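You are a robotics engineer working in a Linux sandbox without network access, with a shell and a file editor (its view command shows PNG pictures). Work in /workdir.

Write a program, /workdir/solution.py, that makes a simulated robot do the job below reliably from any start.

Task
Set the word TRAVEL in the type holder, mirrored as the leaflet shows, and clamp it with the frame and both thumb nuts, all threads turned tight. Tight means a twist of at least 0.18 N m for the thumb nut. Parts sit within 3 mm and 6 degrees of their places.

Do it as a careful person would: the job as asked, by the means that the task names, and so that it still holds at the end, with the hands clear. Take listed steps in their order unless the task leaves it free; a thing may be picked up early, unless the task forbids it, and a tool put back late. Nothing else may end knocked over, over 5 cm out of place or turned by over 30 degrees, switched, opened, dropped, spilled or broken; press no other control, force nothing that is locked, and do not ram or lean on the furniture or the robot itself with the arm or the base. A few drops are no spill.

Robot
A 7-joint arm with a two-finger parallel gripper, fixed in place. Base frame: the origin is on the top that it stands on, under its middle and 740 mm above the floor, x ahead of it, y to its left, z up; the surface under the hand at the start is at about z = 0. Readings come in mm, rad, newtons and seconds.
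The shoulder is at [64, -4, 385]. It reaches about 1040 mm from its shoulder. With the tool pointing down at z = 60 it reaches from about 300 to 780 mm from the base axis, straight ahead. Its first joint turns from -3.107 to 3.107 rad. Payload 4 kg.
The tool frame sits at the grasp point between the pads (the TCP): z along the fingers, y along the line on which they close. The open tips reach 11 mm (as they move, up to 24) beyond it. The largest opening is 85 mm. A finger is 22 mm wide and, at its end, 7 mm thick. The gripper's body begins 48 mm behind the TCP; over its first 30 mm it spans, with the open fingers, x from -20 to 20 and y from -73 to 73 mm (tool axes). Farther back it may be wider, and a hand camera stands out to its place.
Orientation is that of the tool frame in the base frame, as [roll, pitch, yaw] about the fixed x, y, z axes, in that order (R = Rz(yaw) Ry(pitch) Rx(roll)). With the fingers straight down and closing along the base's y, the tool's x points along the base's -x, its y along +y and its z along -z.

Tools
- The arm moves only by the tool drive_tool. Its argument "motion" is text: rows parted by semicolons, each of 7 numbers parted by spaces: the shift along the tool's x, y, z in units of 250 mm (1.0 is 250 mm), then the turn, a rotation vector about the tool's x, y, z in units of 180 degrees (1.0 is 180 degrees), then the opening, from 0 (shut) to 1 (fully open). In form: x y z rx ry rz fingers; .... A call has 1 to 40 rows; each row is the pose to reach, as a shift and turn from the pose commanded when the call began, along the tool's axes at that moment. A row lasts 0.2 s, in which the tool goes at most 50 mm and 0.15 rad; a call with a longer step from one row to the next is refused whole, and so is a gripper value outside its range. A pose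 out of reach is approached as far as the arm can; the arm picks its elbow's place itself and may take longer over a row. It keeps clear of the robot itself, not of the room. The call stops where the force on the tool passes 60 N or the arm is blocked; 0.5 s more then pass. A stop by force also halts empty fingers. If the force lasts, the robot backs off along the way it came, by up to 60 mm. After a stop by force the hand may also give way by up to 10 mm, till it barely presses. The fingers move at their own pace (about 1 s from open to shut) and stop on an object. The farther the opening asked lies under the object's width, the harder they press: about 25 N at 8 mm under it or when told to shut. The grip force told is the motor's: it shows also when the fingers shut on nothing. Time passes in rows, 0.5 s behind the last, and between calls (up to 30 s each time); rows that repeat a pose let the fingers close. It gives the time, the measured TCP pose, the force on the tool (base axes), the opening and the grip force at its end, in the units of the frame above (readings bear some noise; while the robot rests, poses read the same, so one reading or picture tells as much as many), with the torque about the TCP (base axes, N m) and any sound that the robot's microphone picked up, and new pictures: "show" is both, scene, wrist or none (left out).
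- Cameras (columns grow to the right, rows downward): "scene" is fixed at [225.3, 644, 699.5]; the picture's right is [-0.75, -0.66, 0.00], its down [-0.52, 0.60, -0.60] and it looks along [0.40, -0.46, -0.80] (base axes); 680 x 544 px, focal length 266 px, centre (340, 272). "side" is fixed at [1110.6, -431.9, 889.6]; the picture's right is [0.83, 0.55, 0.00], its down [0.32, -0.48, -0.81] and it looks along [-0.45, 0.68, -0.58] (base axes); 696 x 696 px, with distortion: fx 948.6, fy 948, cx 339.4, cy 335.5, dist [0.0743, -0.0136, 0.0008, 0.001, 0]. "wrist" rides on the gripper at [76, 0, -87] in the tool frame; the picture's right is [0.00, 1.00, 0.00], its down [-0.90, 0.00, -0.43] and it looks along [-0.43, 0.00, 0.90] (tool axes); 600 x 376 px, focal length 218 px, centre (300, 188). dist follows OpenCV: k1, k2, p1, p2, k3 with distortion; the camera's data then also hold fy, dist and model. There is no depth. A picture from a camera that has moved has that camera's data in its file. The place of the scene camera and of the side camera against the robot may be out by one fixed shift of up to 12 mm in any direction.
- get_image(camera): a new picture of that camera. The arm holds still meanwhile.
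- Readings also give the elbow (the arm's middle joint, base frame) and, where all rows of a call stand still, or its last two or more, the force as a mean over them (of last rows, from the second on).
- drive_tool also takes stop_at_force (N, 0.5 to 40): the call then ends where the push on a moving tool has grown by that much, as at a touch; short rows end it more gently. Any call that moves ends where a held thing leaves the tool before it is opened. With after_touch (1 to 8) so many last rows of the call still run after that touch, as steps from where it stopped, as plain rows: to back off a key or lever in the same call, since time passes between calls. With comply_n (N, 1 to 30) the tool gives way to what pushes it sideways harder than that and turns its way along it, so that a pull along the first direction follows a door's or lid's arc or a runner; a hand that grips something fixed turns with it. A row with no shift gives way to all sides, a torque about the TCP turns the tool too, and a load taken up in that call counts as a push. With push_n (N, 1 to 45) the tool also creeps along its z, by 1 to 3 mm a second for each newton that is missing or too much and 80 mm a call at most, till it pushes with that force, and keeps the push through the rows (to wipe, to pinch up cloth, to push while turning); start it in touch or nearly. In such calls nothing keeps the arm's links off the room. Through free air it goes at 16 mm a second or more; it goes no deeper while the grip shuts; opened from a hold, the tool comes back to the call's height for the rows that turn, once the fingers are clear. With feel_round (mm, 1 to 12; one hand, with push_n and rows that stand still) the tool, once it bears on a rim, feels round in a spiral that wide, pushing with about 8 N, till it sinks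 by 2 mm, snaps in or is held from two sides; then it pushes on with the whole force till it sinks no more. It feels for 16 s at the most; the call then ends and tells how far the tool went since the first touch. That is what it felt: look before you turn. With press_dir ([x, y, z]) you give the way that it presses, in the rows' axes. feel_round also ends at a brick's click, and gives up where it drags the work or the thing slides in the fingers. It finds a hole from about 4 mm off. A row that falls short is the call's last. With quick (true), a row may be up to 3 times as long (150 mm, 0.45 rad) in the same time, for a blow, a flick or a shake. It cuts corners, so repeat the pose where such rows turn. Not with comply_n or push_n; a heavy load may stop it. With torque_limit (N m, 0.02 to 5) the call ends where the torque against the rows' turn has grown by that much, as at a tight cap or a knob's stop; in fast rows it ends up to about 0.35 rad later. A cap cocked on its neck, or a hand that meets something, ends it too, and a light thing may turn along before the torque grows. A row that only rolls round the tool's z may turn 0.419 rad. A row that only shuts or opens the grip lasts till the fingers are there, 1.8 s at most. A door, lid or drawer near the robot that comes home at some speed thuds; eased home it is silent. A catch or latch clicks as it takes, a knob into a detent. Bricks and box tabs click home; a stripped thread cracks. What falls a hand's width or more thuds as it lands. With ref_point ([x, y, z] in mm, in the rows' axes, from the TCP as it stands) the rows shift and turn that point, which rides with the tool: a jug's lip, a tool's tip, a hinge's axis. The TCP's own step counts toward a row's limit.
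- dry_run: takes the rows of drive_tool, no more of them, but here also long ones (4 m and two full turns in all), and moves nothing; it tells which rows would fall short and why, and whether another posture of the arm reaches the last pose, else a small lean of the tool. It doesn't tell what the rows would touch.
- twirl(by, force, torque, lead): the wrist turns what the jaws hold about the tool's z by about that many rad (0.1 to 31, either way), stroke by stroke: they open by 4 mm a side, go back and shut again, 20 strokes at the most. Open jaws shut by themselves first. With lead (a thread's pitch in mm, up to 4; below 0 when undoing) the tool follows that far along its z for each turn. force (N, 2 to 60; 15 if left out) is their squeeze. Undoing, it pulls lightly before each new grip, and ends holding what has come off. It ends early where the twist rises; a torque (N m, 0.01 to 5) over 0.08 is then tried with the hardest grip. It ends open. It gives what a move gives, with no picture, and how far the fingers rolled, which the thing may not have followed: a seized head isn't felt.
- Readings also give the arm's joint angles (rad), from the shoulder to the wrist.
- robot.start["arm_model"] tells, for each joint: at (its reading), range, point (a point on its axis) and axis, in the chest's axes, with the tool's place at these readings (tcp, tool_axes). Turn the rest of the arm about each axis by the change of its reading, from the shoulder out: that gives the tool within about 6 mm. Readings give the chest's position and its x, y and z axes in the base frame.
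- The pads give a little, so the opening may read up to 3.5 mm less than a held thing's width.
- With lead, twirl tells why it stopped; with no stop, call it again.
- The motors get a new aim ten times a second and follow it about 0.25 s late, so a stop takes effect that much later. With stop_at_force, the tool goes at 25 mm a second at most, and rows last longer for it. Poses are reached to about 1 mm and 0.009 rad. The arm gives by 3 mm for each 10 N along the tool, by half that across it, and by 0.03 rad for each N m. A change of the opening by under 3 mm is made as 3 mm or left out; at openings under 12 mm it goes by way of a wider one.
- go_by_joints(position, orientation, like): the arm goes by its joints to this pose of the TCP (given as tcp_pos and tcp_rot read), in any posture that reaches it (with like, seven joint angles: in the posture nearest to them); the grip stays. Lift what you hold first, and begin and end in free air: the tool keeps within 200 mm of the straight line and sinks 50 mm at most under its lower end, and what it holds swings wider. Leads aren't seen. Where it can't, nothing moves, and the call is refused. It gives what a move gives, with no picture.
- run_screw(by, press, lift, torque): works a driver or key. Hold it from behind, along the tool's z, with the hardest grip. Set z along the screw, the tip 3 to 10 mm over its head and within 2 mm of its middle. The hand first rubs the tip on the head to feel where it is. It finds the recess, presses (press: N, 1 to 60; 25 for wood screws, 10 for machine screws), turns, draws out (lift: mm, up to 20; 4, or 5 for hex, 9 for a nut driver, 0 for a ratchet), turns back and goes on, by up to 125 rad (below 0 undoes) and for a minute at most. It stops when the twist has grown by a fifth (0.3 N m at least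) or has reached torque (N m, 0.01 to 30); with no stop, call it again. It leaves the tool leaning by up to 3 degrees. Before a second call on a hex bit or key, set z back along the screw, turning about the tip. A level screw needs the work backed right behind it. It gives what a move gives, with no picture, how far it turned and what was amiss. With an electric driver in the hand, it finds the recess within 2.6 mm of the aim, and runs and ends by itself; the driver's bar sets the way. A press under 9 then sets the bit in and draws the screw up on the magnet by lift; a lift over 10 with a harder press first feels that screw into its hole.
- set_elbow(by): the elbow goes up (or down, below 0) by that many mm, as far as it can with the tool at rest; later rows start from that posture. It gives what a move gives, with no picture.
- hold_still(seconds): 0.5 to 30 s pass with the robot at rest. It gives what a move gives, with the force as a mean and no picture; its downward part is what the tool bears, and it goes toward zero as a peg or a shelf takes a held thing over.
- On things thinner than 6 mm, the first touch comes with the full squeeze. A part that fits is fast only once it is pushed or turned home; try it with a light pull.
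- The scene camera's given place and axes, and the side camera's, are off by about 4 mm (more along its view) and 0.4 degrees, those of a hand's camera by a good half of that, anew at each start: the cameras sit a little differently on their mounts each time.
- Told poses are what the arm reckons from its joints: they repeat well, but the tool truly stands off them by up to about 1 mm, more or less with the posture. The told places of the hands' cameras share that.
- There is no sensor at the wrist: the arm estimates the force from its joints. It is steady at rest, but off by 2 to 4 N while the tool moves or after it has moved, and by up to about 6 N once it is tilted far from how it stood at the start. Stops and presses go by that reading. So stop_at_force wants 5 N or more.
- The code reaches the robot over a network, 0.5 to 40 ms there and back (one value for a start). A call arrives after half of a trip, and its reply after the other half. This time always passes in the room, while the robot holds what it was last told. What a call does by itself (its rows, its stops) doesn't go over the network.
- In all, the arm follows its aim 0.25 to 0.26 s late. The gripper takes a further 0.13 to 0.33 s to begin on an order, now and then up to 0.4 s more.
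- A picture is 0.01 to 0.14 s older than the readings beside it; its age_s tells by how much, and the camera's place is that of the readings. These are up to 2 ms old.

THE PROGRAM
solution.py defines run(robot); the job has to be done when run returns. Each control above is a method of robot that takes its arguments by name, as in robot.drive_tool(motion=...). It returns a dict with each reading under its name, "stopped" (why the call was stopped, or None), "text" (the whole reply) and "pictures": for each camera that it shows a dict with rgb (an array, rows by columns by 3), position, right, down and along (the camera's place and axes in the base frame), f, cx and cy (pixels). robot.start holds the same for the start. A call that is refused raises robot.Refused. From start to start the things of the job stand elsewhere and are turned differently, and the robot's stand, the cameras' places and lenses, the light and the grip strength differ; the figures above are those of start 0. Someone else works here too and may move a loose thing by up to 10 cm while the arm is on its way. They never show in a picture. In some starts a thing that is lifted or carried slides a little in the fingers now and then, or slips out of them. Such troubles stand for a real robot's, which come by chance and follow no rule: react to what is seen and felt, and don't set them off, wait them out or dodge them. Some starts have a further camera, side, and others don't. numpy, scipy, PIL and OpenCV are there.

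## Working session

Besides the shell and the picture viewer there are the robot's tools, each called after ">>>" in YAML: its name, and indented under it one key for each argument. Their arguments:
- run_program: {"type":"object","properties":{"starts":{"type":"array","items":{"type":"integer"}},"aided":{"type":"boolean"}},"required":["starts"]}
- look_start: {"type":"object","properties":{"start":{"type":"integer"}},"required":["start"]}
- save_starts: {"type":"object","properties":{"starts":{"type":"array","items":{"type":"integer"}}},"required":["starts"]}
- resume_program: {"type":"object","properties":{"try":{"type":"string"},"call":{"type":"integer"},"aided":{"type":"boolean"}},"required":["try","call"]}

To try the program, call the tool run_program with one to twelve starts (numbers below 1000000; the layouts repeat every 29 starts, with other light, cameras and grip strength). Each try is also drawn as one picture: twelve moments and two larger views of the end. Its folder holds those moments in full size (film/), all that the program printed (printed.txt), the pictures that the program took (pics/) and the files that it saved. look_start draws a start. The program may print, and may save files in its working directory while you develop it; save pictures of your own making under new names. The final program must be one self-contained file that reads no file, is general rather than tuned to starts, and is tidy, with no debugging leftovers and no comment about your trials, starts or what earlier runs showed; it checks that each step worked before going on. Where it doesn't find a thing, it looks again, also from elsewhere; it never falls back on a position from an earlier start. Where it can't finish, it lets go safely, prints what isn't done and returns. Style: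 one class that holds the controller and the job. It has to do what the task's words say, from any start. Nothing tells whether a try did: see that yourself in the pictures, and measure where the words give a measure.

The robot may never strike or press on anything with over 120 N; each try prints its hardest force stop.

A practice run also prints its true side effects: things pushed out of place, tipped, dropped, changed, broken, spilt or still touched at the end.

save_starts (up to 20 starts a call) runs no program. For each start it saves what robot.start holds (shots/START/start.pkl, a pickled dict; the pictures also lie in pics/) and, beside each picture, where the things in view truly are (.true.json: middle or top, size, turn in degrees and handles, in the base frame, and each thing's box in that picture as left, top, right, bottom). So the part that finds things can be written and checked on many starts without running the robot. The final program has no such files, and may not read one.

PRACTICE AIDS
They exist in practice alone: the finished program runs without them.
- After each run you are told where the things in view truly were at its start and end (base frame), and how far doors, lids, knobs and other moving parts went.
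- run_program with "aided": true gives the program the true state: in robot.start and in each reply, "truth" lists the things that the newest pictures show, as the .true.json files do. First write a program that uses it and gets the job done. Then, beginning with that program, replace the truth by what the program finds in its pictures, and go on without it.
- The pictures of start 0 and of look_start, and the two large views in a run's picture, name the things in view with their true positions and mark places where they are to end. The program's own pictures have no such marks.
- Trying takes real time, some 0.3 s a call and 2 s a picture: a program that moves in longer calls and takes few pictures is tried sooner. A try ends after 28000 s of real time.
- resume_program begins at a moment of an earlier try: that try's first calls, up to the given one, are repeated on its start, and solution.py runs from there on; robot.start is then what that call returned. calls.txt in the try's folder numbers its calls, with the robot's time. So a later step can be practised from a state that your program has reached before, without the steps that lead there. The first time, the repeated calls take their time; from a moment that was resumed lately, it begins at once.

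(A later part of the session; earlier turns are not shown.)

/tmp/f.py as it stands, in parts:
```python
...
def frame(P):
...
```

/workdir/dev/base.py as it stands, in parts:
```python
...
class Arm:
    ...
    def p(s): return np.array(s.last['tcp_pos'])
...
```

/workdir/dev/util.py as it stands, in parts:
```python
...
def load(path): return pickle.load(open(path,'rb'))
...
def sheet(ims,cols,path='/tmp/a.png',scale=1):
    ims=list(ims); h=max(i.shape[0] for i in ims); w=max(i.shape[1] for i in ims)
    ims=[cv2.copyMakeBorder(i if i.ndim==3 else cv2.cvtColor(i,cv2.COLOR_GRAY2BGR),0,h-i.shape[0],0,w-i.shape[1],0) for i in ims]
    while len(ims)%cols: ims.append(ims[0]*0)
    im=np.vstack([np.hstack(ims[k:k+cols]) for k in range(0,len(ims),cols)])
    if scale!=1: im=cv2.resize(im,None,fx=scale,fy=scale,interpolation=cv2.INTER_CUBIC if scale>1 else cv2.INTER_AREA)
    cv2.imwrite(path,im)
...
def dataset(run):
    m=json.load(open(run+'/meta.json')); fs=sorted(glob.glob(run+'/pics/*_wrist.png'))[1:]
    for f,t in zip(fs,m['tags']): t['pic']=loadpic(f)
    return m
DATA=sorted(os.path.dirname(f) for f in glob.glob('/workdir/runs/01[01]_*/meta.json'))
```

```bash
cd /workdir && cat > dev/p1_geom.py <<'EOF'
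"""Set TRAVEL in the type holder, lay the clamp frame over it and tighten both thumb nuts.

Lengths are in mm and angles in degrees. A pose is a 4 x 4 matrix in the robot's base frame.
The holder's own axes are X along the slot and Y toward the handle. A sort's own axes are
X across the letter, Y toward the letter's top and Z from its foot to its face.
"""
from functools import lru_cache
from itertools import product
from types import SimpleNamespace

import cv2
import numpy as np
from scipy.optimize import least_squares
from scipy.spatial.transform import Rotation


# ---------------------------------------------------------------- geometry

def shift(x=0.0, y=0.0, z=0.0):
    pose = np.eye(4)
    pose[:3, 3] = x, y, z
    return pose


def turn(x=0.0, y=0.0, z=0.0):
    pose = np.eye(4)
    pose[:3, :3] = cv2.Rodrigues(np.radians([x, y, z]))[0]
    return pose


def level(x, y, z, yaw):
    return shift(x, y, z) @ turn(z=yaw)


def inverse(pose):
    back = np.eye(4)
    back[:3, :3] = pose[:3, :3].T
    back[:3, 3] = -pose[:3, 3] @ pose[:3, :3]
    return back


def apply(pose, points):
    return np.asarray(points, float) @ pose[:3, :3].T + pose[:3, 3]


def heading(vector):
    return np.degrees(np.arctan2(vector[1], vector[0]))


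def wrap(angle):
    return (angle + 180) % 360 - 180


def apart(a, b):
    """Level distance between the origins of two poses."""
    return np.linalg.norm(a[:2, 3] - b[:2, 3])


def box(x, y, z):
    """A box as its two corners; a single number stands for a span on both sides of zero."""
    return np.array([(-span, span) if np.isscalar(span) else span for span in (x, y, z)], float).T


def grid(*axes):
    return np.stack(np.meshgrid(*axes, indexing="ij"), -1).reshape(-1, len(axes)).astype(float)


def spread(low, high, step):
    return np.linspace(low, high, int(np.ceil((high - low) / step)) + 1)


def ring(radius, z, count=24, x=0.0, y=0.0):
    angle = np.arange(count) * 2 * np.pi / count
    return np.stack([x + radius * np.cos(angle), y + radius * np.sin(angle), np.full(count, z)], 1)


def box_distance(points, boxes):
    """Signed distance from each point to the nearest of the boxes."""
    boxes = np.asarray(boxes)
    out = np.maximum(boxes[:, 0] - points[:, None], points[:, None] - boxes[:, 1])
    return (np.linalg.norm(np.maximum(out, 0), axis=2) + np.minimum(out.max(2), 0)).min(1)


def hidden(eye, points, boxes, slack=0.4):
    """Which points have one of the boxes between them and the eye."""
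    behind = np.zeros(len(points), bool)
    ray = eye - points + 1e-9
    for low, high in boxes:
        a, b = (low + slack - points) / ray, (high - slack - points) / ray
        enter, leave = np.minimum(a, b).max(1), np.maximum(a, b).min(1)
        behind |= (enter < leave) & (leave > 0) & (enter < 1)
    return behind


def outline(*loops, step=2.5):
    """Points along closed polygons, each with its tangent, as rows of six numbers."""
    rows = []
    for loop in loops:
        loop = np.asarray(loop, float)
        for a, b in zip(loop, np.roll(loop, -1, 0)):
            length = np.linalg.norm(b - a)
            count = max(1, int(length / step))
            rows += [[*(a + (b - a) * (k + 0.5) / count), *((b - a) / length)] for k in range(count)]
    return np.array(rows)


def rectangle(x, y, z):
    (x0, y0, _), (x1, y1, _) = box(x, y, z)
    return [(x0, y0, z), (x1, y0, z), (x1, y1, z), (x0, y1, z)]


def circle(radius, z, count=12, x=0.0, y=0.0):
    """A polygon whose sides touch the circle at their middles."""
    return ring(radius / np.cos(np.pi / count), z, count, x, y)
EOF
cat > dev/p2_cam.py <<'EOF'


# ---------------------------------------------------------------- pictures

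def finger_tip(opening):
    """How far the finger tips reach beyond the TCP."""
    return np.interp(opening, [20, 36, 60, 85], [24.3, 23.1, 19.0, 11.1])


def make_view(picture, tool, opening):
    """A wrist picture with its camera pose, and its colours as redness, yellowness and brightness."""
    told = shift(*picture["position"])
    axes = np.stack([picture[name] for name in ("right", "down", "along")], 1)
    told[:3, :3] = Rotation.from_matrix(axes).as_matrix()
    rgb = np.asarray(picture["rgb"])[..., :3].astype(np.float32)
    red, green, blue = np.log(cv2.GaussianBlur(rgb, (0, 0), 0.8) + 4).transpose(2, 0, 1)
    view = SimpleNamespace(rgb=rgb, colour=np.dstack([red - green, green - blue, green]), told=told,
                           camera=told, focal=picture["f"], tool=tool, opening=opening,
                           centre=np.array([picture["cx"], picture["cy"]]))
    finger, palm = project(view, apply(tool, [(11, opening / 2, finger_tip(opening)), (30, 0, -48)]))
    row, column = np.indices(rgb.shape[:2])
    aside = abs(column - view.centre[0]) - abs(finger[0] - view.centre[0])
    top = finger[1] - 8 + np.clip(aside - 45, 0, 120) * 0.5
    view.free = ~((row > top) & (aside > -5)) & (row < palm[1] - 8)
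    view.free[:3] = view.free[:, :3] = view.free[:, -3:] = False
    return view


def project(view, points, camera=None):
    local = apply(inverse(view.camera if camera is None else camera), points)
    return view.centre + view.focal * local[..., :2] / np.maximum(local[..., 2:], 1e-3)


def ground(view, pixels, z):
    """Where the rays through these pixels meet the level z."""
    flat = (np.asarray(pixels, float) - view.centre) / view.focal
    ray = flat @ view.camera[:3, :2].T + view.camera[:3, 2]
    eye = view.camera[:3, 3]
    return eye + ray * (z - eye[2]) / np.minimum(ray[..., 2:], -1e-3)


def sample(image, pixels):
    """The image's values at these pixels, which may come in an array of any shape."""
    flat = np.clip(pixels.reshape(-1, 2) - 0.5, -9, 9999).astype(np.float32)
    block = np.resize(flat, (len(flat) // 1024 + 1, 1024, 2))
    values = cv2.remap(image, block, None, cv2.INTER_LINEAR, borderMode=cv2.BORDER_REPLICATE)
    return values.reshape(-1, *image.shape[2:])[:len(flat)].reshape(*pixels.shape[:-1], *image.shape[2:])


def in_sight(view, points):
    return sample(view.free.astype(np.float32), project(view, points)) > 0.99


def placed(poses, points):
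    """Points as they lie for each row (x, y, yaw) of the poses."""
    poses, points = np.asarray(poses, float), np.asarray(points, float)
    flat = (points[:, 0] + 1j * points[:, 1]) * np.exp(1j * np.radians(poses[:, 2:])) + poses[:, :1] + 1j * poses[:, 1:2]
    return np.stack([flat.real, flat.imag, np.broadcast_to(points[:, 2], flat.shape)], -1)


def probe(view, poses, points):
    """Mean colour at a group of points for each of the poses; NaN where the group is mostly out of sight."""
    world = placed(poses, points)
    seen = in_sight(view, world)
    total = (sample(view.colour, project(view, world)) * seen[..., None]).sum(1)
    return total / np.where(seen.mean(1) >= 0.5, seen.sum(1), np.nan)[:, None]


def match_edges(view, pose, shape, reach):
    """Pair the shape's visible edge points with edges in the picture, up to reach pixels away.

    Returns the points, the pixels found for them, the edges' normals and the share that was found.
    """
    world = apply(pose, shape.edges[:, :3])
    eye = apply(inverse(pose), view.camera[:3, 3])
    edges = shape.edges[in_sight(view, world) & ~hidden(eye, shape.edges[:, :3], shape.boxes)]
    if len(edges) < 4:
        return np.zeros((0, 3)), np.zeros((0, 2)), np.zeros((0, 2)), 0.0
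    at = project(view, apply(pose, edges[:, :3]))
    along = project(view, apply(pose, edges[:, :3] + 0.1 * edges[:, 3:])) - at
    along /= np.linalg.norm(along, axis=1, keepdims=True) + 1e-12
    normal = along[:, ::-1] * [1, -1]
    span = np.arange(-4 * reach - 11, 4 * reach + 12) / 4
    line = at[:, None] + normal[:, None] * span[:, None]
    profile = sum(sample(view.rgb, line + side * along[:, None]) for side in (-1, 0, 1)) / 3
    step = np.linalg.norm(profile[:, 6:] - profile[:, :-6], axis=2)
    span, each = span[3:-3], np.arange(len(at))
    expected = np.zeros(len(at))
    if reach > 2:
        slides = grid(*[np.arange(-reach, reach + 0.1, 0.5)] * 2)
        slides = slides[np.linalg.norm(slides, axis=1) <= reach]
        index = np.rint((slides @ normal.T - span[0]) * 4).astype(int)
        expected = normal @ slides[np.sqrt(step)[each, index].sum(1).argmax()]
    width = min(reach, 3)
    peak = (step * np.exp(-0.5 * ((span - expected[:, None]) / width) ** 2)).argmax(1).clip(2, len(span) - 3)
    before, top, after = step[each, peak - 2], step[each, peak], step[each, peak + 2]
    offset = span[peak] + 0.5 * np.clip(0.5 * (before - after) / np.minimum(before - 2 * top + after, -1e-6), -1, 1)
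    found = (top > 10) & (abs(offset - expected) < width)
    return edges[found, :3], (at + normal * offset[:, None])[found], normal[found], found.mean()


def nudge(values):
    return shift(*values[:3]) @ turn(*values[3:])


def fit_edges(views, pose, shape, reaches, free=(0, 1, 5), mount=None):
    """Move the pose in its free ways (shifts 0 to 2, turns 3 to 5) till the shape's edges lie on the pictures'.

    With a mount, the camera's place on the hand is fitted as well. Returns the pose, the mount
    and the share of the visible edge points that lie on an edge of the picture.
    """
    free, share = list(free), 0.0
    for reach in reaches:
        for view in views if mount is not None else ():
            view.camera = view.told @ mount
        matches = [match_edges(view, pose, shape, reach) for view in views]
        if sum(len(match[0]) for match in matches) < 8:
            return pose, mount, 0.0

        def moved(x):
            values = np.zeros(6)
            values[free] = x[:len(free)]
            return pose @ nudge(values), None if mount is None else mount @ nudge(x[len(free):])

        def misfit(x):
            there, seat = moved(x)
            errors = [((project(view, apply(there, points), None if seat is None else view.told @ seat) - pixels)
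                       * normals).sum(1) for view, (points, pixels, normals, _) in zip(views, matches)]
            return np.concatenate(errors + [0.02 * x])

        start = np.zeros(len(free) + (0 if mount is None else 6))
        result = least_squares(misfit, start, loss="soft_l1" if reach > 2 else "cauchy",
                               f_scale=0.2 * min(reach, 4), max_nfev=15)
        pose, mount = moved(result.x)
        share = np.mean(abs(result.fun) < 0.7) * np.mean([match[3] for match in matches if match[3]])
    return pose, mount, share
EOF
cat > dev/p3_holder.py <<'EOF'


# ---------------------------------------------------------------- the holder

STUD_X = 95.0
HOLDER = SimpleNamespace(
    edges=outline(rectangle(109.5, 18.5, 24), rectangle(53.5, 17.6, 42), rectangle(49.2, 10.65, 42),
                  *[circle(1.9, 35.8, 8, x) for x in (-STUD_X, STUD_X)],
                  *[circle(3.3, 14.4, 12, x, y) for x in (-116, 116) for y in (-28, 28)]),
    boxes=[box(125, 37, (0, 12)), box(109.5, 18.5, (12, 24)), box(53.5, 17.6, (24, 42)),
           box(11, (43, 121), (9, 31)), box(5, (18, 43), (14, 24))]
    + [box((x - 3, x + 3), 3, (24, 35.5)) for x in (-STUD_X, STUD_X)])


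def holder_scores(view, poses):
    """How much each pose looks like the holder: a red handle square to a grey bar, with wood around both."""
    handle = [probe(view, poses, grid([-4, 4], ys, [28])) for ys in ([54, 66], [84, 100])]
    beside = [probe(view, poses, grid([x], [60, 80, 100], [10])) for x in (-30, 30)]
    bar = [probe(view, poses, grid(xs, [-9, 9], [z])) for xs, z in (([-102, -85], 24), ([-40, 0, 40], 42), ([85, 102], 24))]
    around = [probe(view, poses, points) for points in (
        grid([-100, -70], [-32, 32], [12]), grid([70, 100], [-32, 32], [12]), grid([-121, 121], [-9, 9], [12]))]
    redness = np.min(handle, 0)[:, 0] - np.max(beside, 0)[:, 0]
    greyness = np.min(around, 0)[:, 1] - np.max(bar, 0)[:, 1]
    return np.nan_to_num(np.sqrt(np.maximum(redness / 0.3, 0) * np.maximum(greyness / 0.3, 0)))


def find_holder(view):
    """The best pose for the holder in this view, and its score."""
    redness = view.colour[..., 0]
    red = (redness > np.median(redness[view.free]) + 0.15) & view.free & (view.colour[..., 2] > 3.3)
    spots = ground(view, np.argwhere(red)[:, ::-1] + 0.5, 28)[:, :2]
    spots = np.unique(np.rint(spots[np.linalg.norm(spots, axis=1) < 1000] / 8) * 8, axis=0)[:2500]
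    if not len(spots):
        return None, 0.0
    yaws = np.arange(0, 360, 4.0)
    back = placed(grid([0], [0], yaws), [(0, -80, 0)])[:, 0, :2]
    poses = np.column_stack([(spots[:, None] + back).reshape(-1, 2), np.tile(yaws, len(spots))])
    poses = poses[holder_scores(view, poses).argmax()] + grid(spread(-8, 8, 2), spread(-8, 8, 2), spread(-4, 4, 1))
    scores = holder_scores(view, poses)
    x, y, yaw = poses[scores >= 0.9 * scores.max()].mean(0)
    return level(x, y, 0, yaw), scores.max()
EOF
cat > dev/lib.py <<'EOF'
import sys,glob,os,pickle,time,json; sys.path.insert(0,'/workdir/dev')
from util import sheet,load,loadpic,dataset,DATA
for _f in sorted(glob.glob('/workdir/dev/p[0-9]*.py')): exec(compile(open(_f).read(),_f,'exec'))
def toolpose(tcp,rot):
    T=shift(*tcp); T[:3,:3]=Rotation.from_euler('xyz',rot).as_matrix(); return T
def views_of(run):
    m=dataset(run); V=[]
    for t in m['tags']:
        v=make_view(t['pic'],toolpose(t['tcp'],t['rot']),85); v.tag=t['tag']; v.info=t['info']; V.append(v)
    c=run+'/calib.pkl'
    if os.path.exists(c):
        m['holder'],m['mount']=load(c)
        for v in V: v.camera=v.told@m['mount']
    return m,V
def logview(r):
    v=make_view(r['pictures']['wrist'],toolpose(r['tcp_pos'],r['tcp_rot']),r['gripper_width']); v.tag=r['tag']; return v
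def img(v): return np.ascontiguousarray(v.rgb[:,:,::-1]).astype(np.uint8)
def draw(v,pts,k=2,col=(0,255,0),im=None):
    if im is None: im=cv2.resize(img(v),None,fx=k,fy=k,interpolation=cv2.INTER_CUBIC)
    for q in project(v,pts).reshape(-1,2):
        if abs(q).max()<1e4: im[max(0,int(q[1]*k)):int(q[1]*k)+1,max(0,int(q[0]*k)):int(q[0]*k)+1]=col
    return im
def xyy(T): return np.round([*T[:3,3],heading(T[:3,0])],1)
np.set_printoptions(suppress=True,linewidth=200,precision=2)
EOF
cat > /tmp/t1.py <<'EOF'
exec(open('/workdir/dev/lib.py').read())
for run in DATA:
    m,V=views_of(run); out=[]
    t0=time.time()
    for v in V[:8]:
        H,s=find_holder(v); d=np.hypot(*(H[:2,3]-m['H'][:2])) if H is not None else -1
        out.append(f'{s:.2f}{"" if d<70 else "X"}')
        if v.tag=='leaflet' and s>.3: H0=H
    C=[v for v in V if v.tag=='calib']
    H,mount,sh=fit_edges(C,H0,HOLDER,(12,8,4,2,2,2),mount=np.eye(4))
    pickle.dump((H,mount),open(run+'/calib.pkl','wb'))
    print(run[-7:],' '.join(out),xyy(H0),xyy(H),m['H'],mount[:3,3],np.degrees(Rotation.from_matrix(mount[:3,:3]).as_rotvec()),round(sh,2),round(time.time()-t0,1))
EOF
python /tmp/t1.py
```

```text
_start0 0.75 0.17X 0.95 0.95 0.10X 0.06X 0.97 0.31X [454.4 501.1   0.   92. ] [454.5 500.3   0.   65.6] [455.0, 500.0, 90] [20.87  4.48  0.23] [ -0.47 -10.48  22.15] 0.86 1.7
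start17 0.82 0.98 1.08 1.01 0.10X 0.05X 0.43 0.99 [641.   -8.3   0.   47. ] [623.3   7.5   0.   68.6] [604.5, -38.2, 45] [-19.06   4.68   0.93] [ -0.51   9.81 -21.23] 0.89 1.3
start28 0.45 1.02 0.99 0.94 0.24X 0.37 1.02 0.16X [ 452.  -454.5    0.     1.6] [ 448.4 -454.5    0.    -8.3] [450.0, -455.0, 0] [7.83 1.64 4.22] [ 0.1  -3.68  7.72] 0.91 1.7
start11 0.98 0.08X 1.03 0.99 0.18X 0.08X 1.02 0.14X [457.9 499.5   0.   91.7] [454.4 500.2   0.   75.4] [455.0, 500.0, 90] [9.43 2.51 4.96] [ 0.12 -6.31 13.17] 0.93 1.4
_start2 0.94 0.08 0.94 0.84 0.17X 0.08X 0.88 0.12X [610.9 -34.2   0.   47.2] [604.5 -38.3   0.   48.5] [604.5, -38.2, 45] [-4.   -0.58  2.82] [-0.12  2.22 -2.82] 0.92 1.3
start21 0.13X 0.90 0.94 0.88 0.17X 0.16X 0.15X 0.91 [566.3 -69.2   0.   47.1] [570.5 -75.1   0.   42.3] [533.8, -108.9, 45] [ 2.63 -2.84 -3.85] [-0.07 -1.2   2.45] 0.74 1.3
start23 0.99 0.22X 1.00 0.98 0.16X 0.31 0.99 0.08X [568.5 -72.1   0.   46.1] [569.3 -73.5   0.   35.8] [569.2, -73.6, 45] [ 6.95  0.46 -1.91] [ 0.02 -3.66  8.53] 0.94 1.3
_start4 0.08X 0.94 0.95 0.90 0.07X 0.09X 0.92 0.08X [568.8 -72.7   0.   46. ] [569.3 -74.    0.   63.9] [569.2, -73.6, 45] [-15.45   1.2    2.36] [ -0.01   7.82 -17.11] 0.89 1.4
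start43 0.91 0.97 1.01 0.96 0.18X 0.25X 1.00 0.22 [607.1 -42.1   0.   46.1] [605.5 -39.1   0.   58.1] [604.5, -38.2, 45] [-13.52   2.65   1.27] [ -0.19   5.74 -11.62] 0.93 1.4
_start5 0.98 0.77 0.96 0.91 0.06X 0.13X 0.92 0.94 [388.2 529.1   0.   47.2] [392.8 526.5   0.   49.5] [392.4, 527.5, 45] [-5.06 -3.38 -1.51] [ 0.02  1.72 -3.94] 0.92 1.7
_start7 0.98 0.87 1.00 0.96 0.17X 0.07X 1.01 0.11X [456.3 402.1   0.   92.2] [455.1 400.4   0.  108.5] [455.0, 400.0, 90] [-16.28   3.27   5.91] [ -0.03   7.88 -16.63] 0.63 1.5
_start8 0.93 0.78 0.92 0.88 0.08X 0.19X 0.95 0.15X [679.6  32.4   0.   46.4] [674.8  32.    0.   -8.6] [675.2, 32.5, 45] [40.75 18.56 13.68] [ -0.66 -23.43  48.28] 0.73 1.4
```

```bash
cd /workdir && python - <<'EOF'
s=open('dev/p2_cam.py').read()
a=s.index("def fit_edges")
s=s[:a]+'''def fit_edges(views, pose, shape, reaches, free=(0, 1, 5), mount=None):
    """Move the pose in its free ways (shifts 0 to 2, turns 3 to 5) till the shape's edges lie on the pictures'.

    With a mount (three shifts and three turns), the camera's seat on the hand is fitted as well.
    Returns the pose, the mount and the share of the visible edge points that lie on a picture's edge.
    """
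    free, share = list(free), 0.0

    def moved(x):
        values = np.zeros(6)
        values[free] = x[:len(free)]
        return pose @ nudge(values)

    def misfit(x):
        there, seat = moved(x), x[len(free):]
        errors = [((project(view, apply(there, points), view.told @ nudge(seat) if len(seat) else None) - pixels)
                   * normals).sum(1) for view, (points, pixels, normals, _) in zip(views, matches)]
        return np.concatenate(errors + [0.02 * x[:len(free)], 0.05 * seat[:3], 0.5 * seat[3:]])

    for reach in reaches:
        matches = [match_edges(view, pose, shape, reach) for view in views]
        if sum(len(match[0]) for match in matches) < 8:
            return pose, mount, 0.0
        result = least_squares(misfit, np.r_[np.zeros(len(free)), [] if mount is None else mount],
                               loss="soft_l1" if reach > 2 else "cauchy", f_scale=0.2 * min(reach, 4), max_nfev=15)
        pose = moved(result.x)
        share = np.mean(abs(result.fun) < 0.7) * np.mean([match[3] for match in matches if match[3]])
        if mount is not None:
            mount = result.x[len(free):]
            for view in views:
                view.camera = view.told @ nudge(mount)
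    return pose, mount, share
'''
open('dev/p2_cam.py','w').write(s)
EOF
cat > /tmp/t1.py <<'EOF'
exec(open('/workdir/dev/lib.py').read())
for run in DATA:
    if os.path.exists(run+'/calib.pkl'): os.remove(run+'/calib.pkl')
    m,V=views_of(run); out=[]
    t0=time.time()
    H0,s=find_holder(V[2])
    C=[v for v in V if v.tag=='calib']+V[6:8]
    H,mount,sh=fit_edges(C,H0,HOLDER,(12,8,4,2),mount=np.zeros(6))
    for v in V: v.camera=v.told@nudge(mount)
    C+=[v for v in V if v.tag=='close' and in_sight(v,apply(H,HOLDER.edges[:,:3])).mean()>.6]
    H2,mount2,sh2=fit_edges(C,H,HOLDER,(2,2,2),mount=mount)
    pickle.dump((H2,nudge(mount2)),open(run+'/calib.pkl','wb'))
    print(run[-7:],xyy(H),xyy(H2),m['H'],mount,mount2-mount,round(sh,2),round(sh2,2),len(C),round(time.time()-t0,1))
EOF
python /tmp/t1.py
```

```text
_start0 [454.5 500.4   0.   90.1] [454.5 500.4   0.   90.1] [455.0, 500.0, 90] [-0.03  0.87 -1.68 -0.26  0.02 -0.02] [-0.   -0.06  0.03 -0.02 -0.    0.01] 0.81 0.82 5 0.6
start17 [640.1  -3.6   0.   44.9] [640.1  -3.6   0.   44.9] [604.5, -38.2, 45] [ 0.94  0.91 -0.73 -0.64 -0.42  0.14] [-0.1   0.17  0.    0.04  0.03  0.01] 0.86 0.84 7 0.5
start28 [ 448.3 -454.6    0.    -0.1] [ 448.3 -454.7    0.    -0. ] [450.0, -455.0, 0] [ 1.12  0.85  4.02  0.02 -0.21  0.28] [ 0.14  0.24 -0.25  0.05 -0.03 -0.14] 0.88 0.81 8 0.6
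start11 [454.4 500.2   0.   90. ] [454.4 500.1   0.   89.9] [455.0, 500.0, 90] [-2.08  1.99  4.51  0.13 -0.18 -0.05] [-0.15 -0.24  0.08 -0.06  0.04  0.08] 0.9 0.91 6 0.6
_start2 [604.6 -38.2   0.   45. ] [604.6 -38.2   0.   45.1] [604.5, -38.2, 45] [-0.63 -0.54  2.79 -0.11  0.62  0.3 ] [ 0.09  0.08 -0.32  0.03 -0.02 -0.04] 0.9 0.89 9 0.6
start21 [568.9 -73.5   0.   44.8] [568.7 -73.3   0.   45.1] [533.8, -108.9, 45] [-1.11 -3.14 -4.01 -0.18  0.28  0.3 ] [ 0.13 -0.45 -0.51 -0.14  0.03 -0.31] 0.73 0.66 8 0.7
start23 [569.4 -73.6   0.   45. ] [569.4 -73.6   0.   45. ] [569.2, -73.6, 45] [-1.29 -0.39 -2.17 -0.04  0.27  0.25] [ 0.09  0.64 -0.22  0.15 -0.03 -0.02] 0.93 0.91 7 0.5
_start4 [569.  -74.1   0.   45. ] [569. -74.   0.  45.] [569.2, -73.6, 45] [ 0.6  -1.05  1.29 -0.04 -0.13  0.01] [ 0.18 -0.08 -0.14 -0.02 -0.06 -0.04] 0.87 0.87 6 0.5
start43 [605.5 -39.1   0.   45.1] [605.5 -39.1   0.   45. ] [604.5, -38.2, 45] [-2.41  0.85  0.45 -0.23  0.13  0.06] [ 0.03  0.21 -0.09  0.06 -0.02  0.06] 0.91 0.88 8 0.6
_start5 [392.7 526.5   0.   44.9] [392.8 526.5   0.   45. ] [392.4, 527.5, 45] [-0.84 -3.48 -1.51  0.06 -0.2   0.28] [-0.03 -0.17  0.1  -0.05  0.03 -0.14] 0.89 0.88 9 0.5
_start7 [455.2 400.2   0.   90.1] [455.2 400.3   0.   90.1] [455.0, 400.0, 90] [-1.04  0.39  4.64 -0.13 -0.13 -0.02] [ 0.    0.15  0.03  0.03 -0.   -0.01] 0.64 0.63 5 0.7
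_start8 [675.6  31.4   0.   44.9] [675.6  31.4   0.   44.9] [675.2, 32.5, 45] [ 1.25  0.11  4.41 -0.31 -0.07  0.03] [ 0.19  0.05 -0.18  0.02 -0.06  0.05] 0.66 0.64 7 0.5
```

```bash
cd /workdir && cat > /tmp/t2.py <<'EOF'
exec(open('/workdir/dev/lib.py').read())
from collections import defaultdict
res=.1; N=280
xs=(np.arange(N)+.5)*res-N*res/2
P=np.stack([*np.meshgrid(xs,-xs),np.zeros((N,N))],-1)
C=defaultdict(list)
for run in DATA:
    m,V=views_of(run)
    if run[-2:] in('21','t8'): continue
    for v in V:
        if v.tag=='close' and 'sort' in v.info['name'] and not v.info['tilt']:
            t=v.info; T=level(*t['centre'][:2],t['foot_top_z'][1],t['yaw'])
            uv=project(v,apply(T,P)).astype(np.float32)
            c=cv2.remap(v.rgb,uv[...,0]-.5,uv[...,1]-.5,cv2.INTER_LANCZOS4)
            C[t['name'][7]].append(c/np.percentile(c[60:220,70:210,1],97)*220)
ims=[]; M={}
for k in 'travelfk':
    A=np.array(C[k]); mean=A.mean(0); mask=np.zeros((N,N),np.uint8); mask[60:220,75:205]=1; sh=[]
    for it in range(3):
        B=[]; sh=[]
        for c in A:
            try:
                cc,W=cv2.findTransformECC(mean[...,1].astype(np.float32),c[...,1].astype(np.float32),np.eye(2,3,dtype=np.float32),cv2.MOTION_EUCLIDEAN,(3,50,1e-4),mask,5)
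            except: continue
            if cc>.85: B.append(cv2.warpAffine(c,W,(N,N),flags=cv2.INTER_LINEAR|cv2.WARP_INVERSE_MAP)); sh.append(W@[140,140,1]-140)
        mean=np.mean(B,0)
    print(k,len(A),len(B),np.mean(sh,0)*res,np.std(sh,0)*res); M[k]=mean
    im=cv2.resize(mean[:,:,::-1].clip(0,255).astype(np.uint8),None,fx=1.5,fy=1.5)
    for x in range(-10,11,2):
        for y in range(-10,11,2): cv2.circle(im,(int(210+x*15),int(210-y*15)),1,(255,0,0) if x and y else (0,0,255),-1)
    ims.append(im)
pickle.dump(M,open('/tmp/glyphmean.pkl','wb'))
sheet(ims,4)
EOF
python /tmp/t2.py
```

```text
t 20 20 [-0.15  0.  ] [0.64 0.65]
r 16 16 [-0.07 -0.04] [0.61 0.63]
a 18 18 [-0.1 -0.1] [0.66 0.52]
v 18 17 [-0.07  0.08] [0.67 0.41]
e 18 18 [-0.03 -0.03] [0.55 0.45]
l 16 16 [ 0.14 -0.15] [0.59 0.54]
f 20 20 [-0.11  0.1 ] [0.66 0.59]
k 20 20 [-0.07  0.07] [0.53 0.51]
```

View /tmp/a.png

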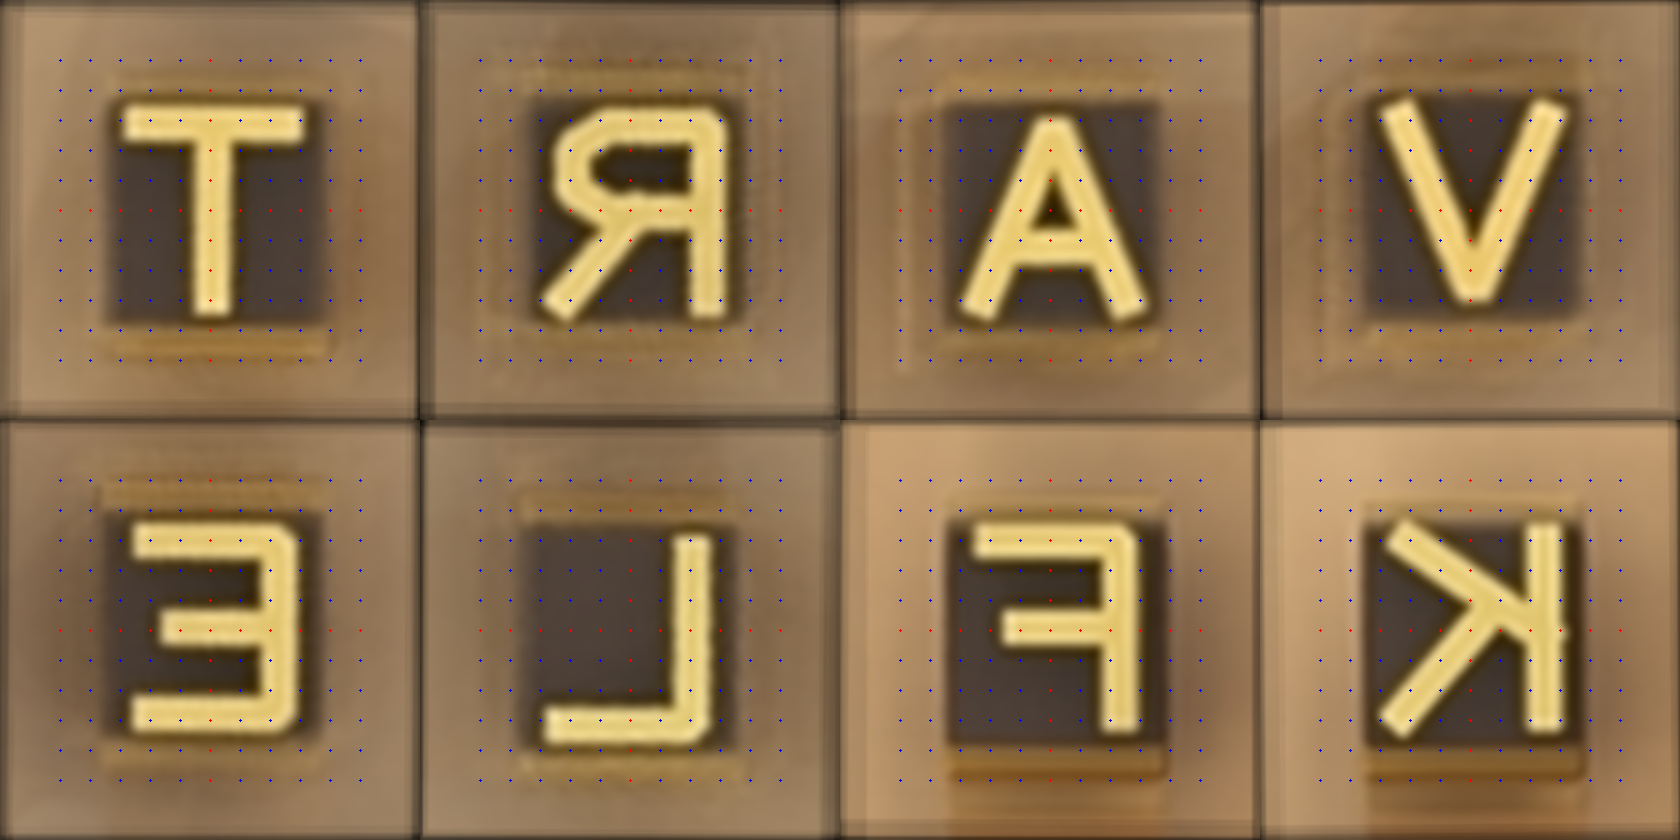

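```bash
cd /workdir && cat > /tmp/t3.py <<'EOF'
exec(open('/workdir/dev/lib.py').read())
ims=[]
for run in DATA:
    if run[-2:] not in('17','43'): continue
    m,V=views_of(run)
    for t in m['things']:
        if 'sort' in t['name'] and t['tilt']:
            print(run,t)
            c=np.array(t['centre'])
            W=[v for v in V if in_sight(v,c[None])[0]]
            W.sort(key=lambda v:np.linalg.norm(v.camera[:3,3]-c))
            for v in W[:6]:
                u=project(v,c); d=np.linalg.norm(v.camera[:3,3]-c); r=int(26*218/d*1.2)
                cr=cv2.getRectSubPix(img(v),(2*r,2*r),tuple(map(float,u)))
                ims.append(cv2.resize(cr,(280,280),interpolation=cv2.INTER_CUBIC))
sheet(ims,6)
EOF
python /tmp/t3.py
```

```text
/workdir/runs/010_start17 {'name': 'letter r sort', 'centre': [368.0, -177.0, 8.0], 'size': [16.0, 20.0, 23.0], 'yaw': -163.0, 'tilt': 90, 'foot_top_z': [0.0, 16.0]}
/workdir/runs/010_start17 {'name': 'letter l sort', 'centre': [543.0, -337.0, 8.0], 'size': [16.0, 20.0, 23.0], 'yaw': 125.0, 'tilt': 90, 'foot_top_z': [0.0, 16.0]}
/workdir/runs/011_start43 {'name': 'letter v sort', 'centre': [477.0, -330.0, 10.0], 'size': [16.0, 20.0, 23.0], 'yaw': 135.0, 'tilt': 90, 'foot_top_z': [0.0, 20.0]}
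```

View /tmp/a.png

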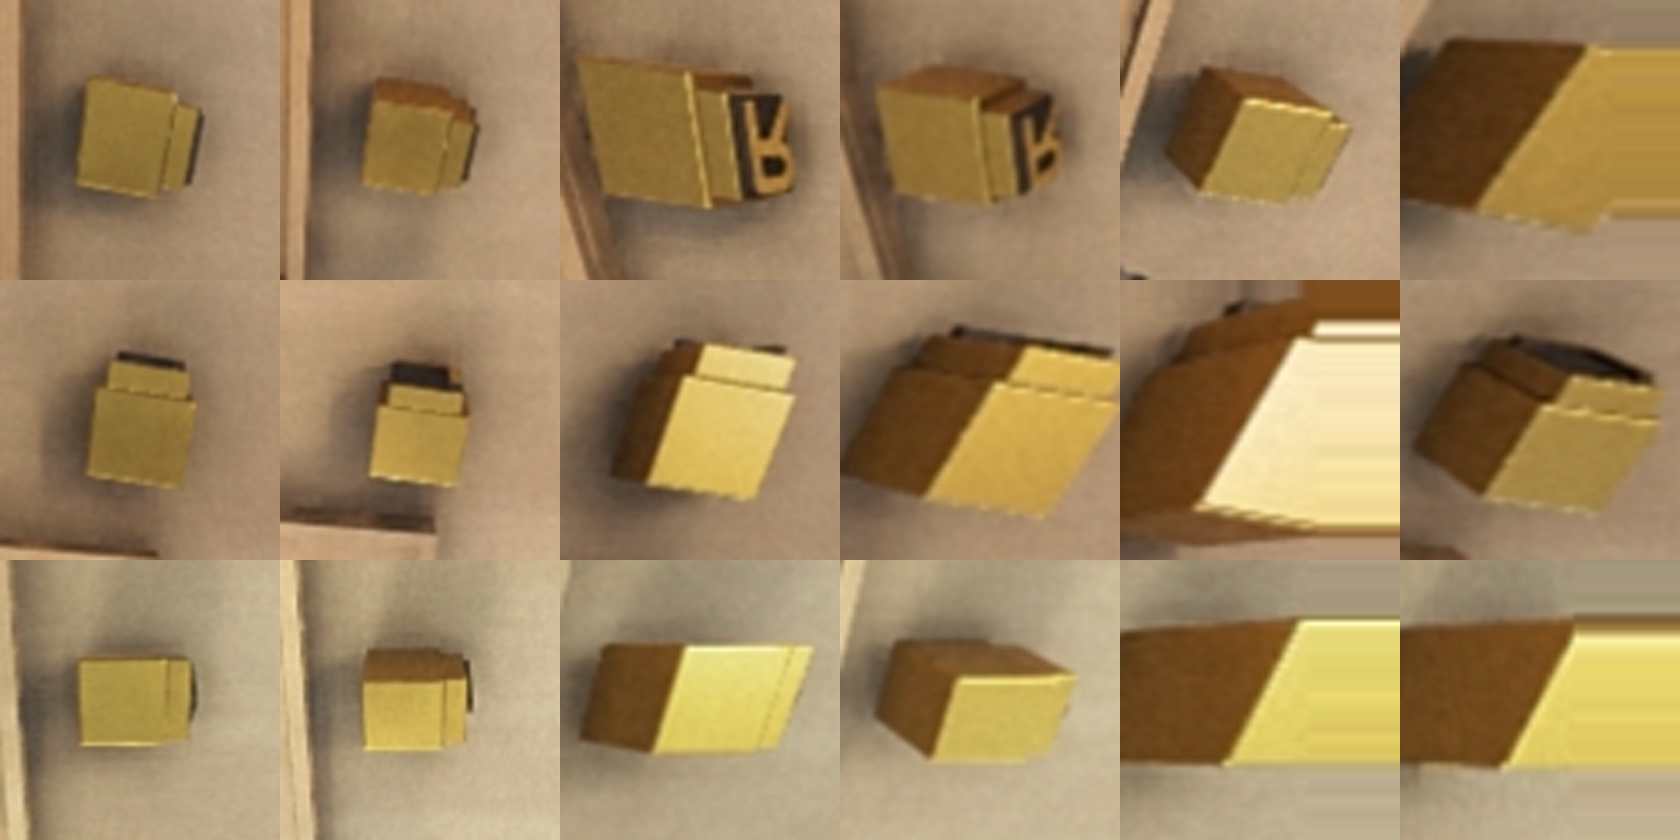

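```bash
cd /workdir && cat > /tmp/t4.py <<'EOF'
exec(open('/workdir/dev/lib.py').read())
ims=[]
for run in DATA:
    m,V=views_of(run); v=V[6]; H=m['holder']
    pts=apply(H,grid(spread(-400,200,10),spread(-150,100,10),[0])); pts=pts[in_sight(v,pts)]
    wood=np.median(sample(v.colour,project(v,pts)),0)
    d=v.colour-wood; y=d[...,1]
    im=cv2.applyColorMap(np.uint8(np.clip(y/.8*255,0,255)),cv2.COLORMAP_TURBO); im[~v.free]//=3
    ims+= [np.vstack([img(v)[:290],im[:290]])]
    print(run[-7:],wood)
sheet(ims,3,scale=.85)
EOF
python /tmp/t4.py
```

```text
_start0 [0.19 0.27 4.9 ]
start17 [0.17 0.25 4.84]
start28 [0.16 0.23 4.94]
start11 [0.21 0.28 5.07]
_start2 [0.17 0.29 5.09]
start21 [0.21 0.32 4.77]
start23 [0.18 0.25 5.05]
_start4 [0.22 0.25 4.91]
start43 [0.1  0.24 5.09]
_start5 [0.13 0.26 5.02]
_start7 [0.19 0.27 4.93]
_start8 [0.2  0.32 4.97]
```

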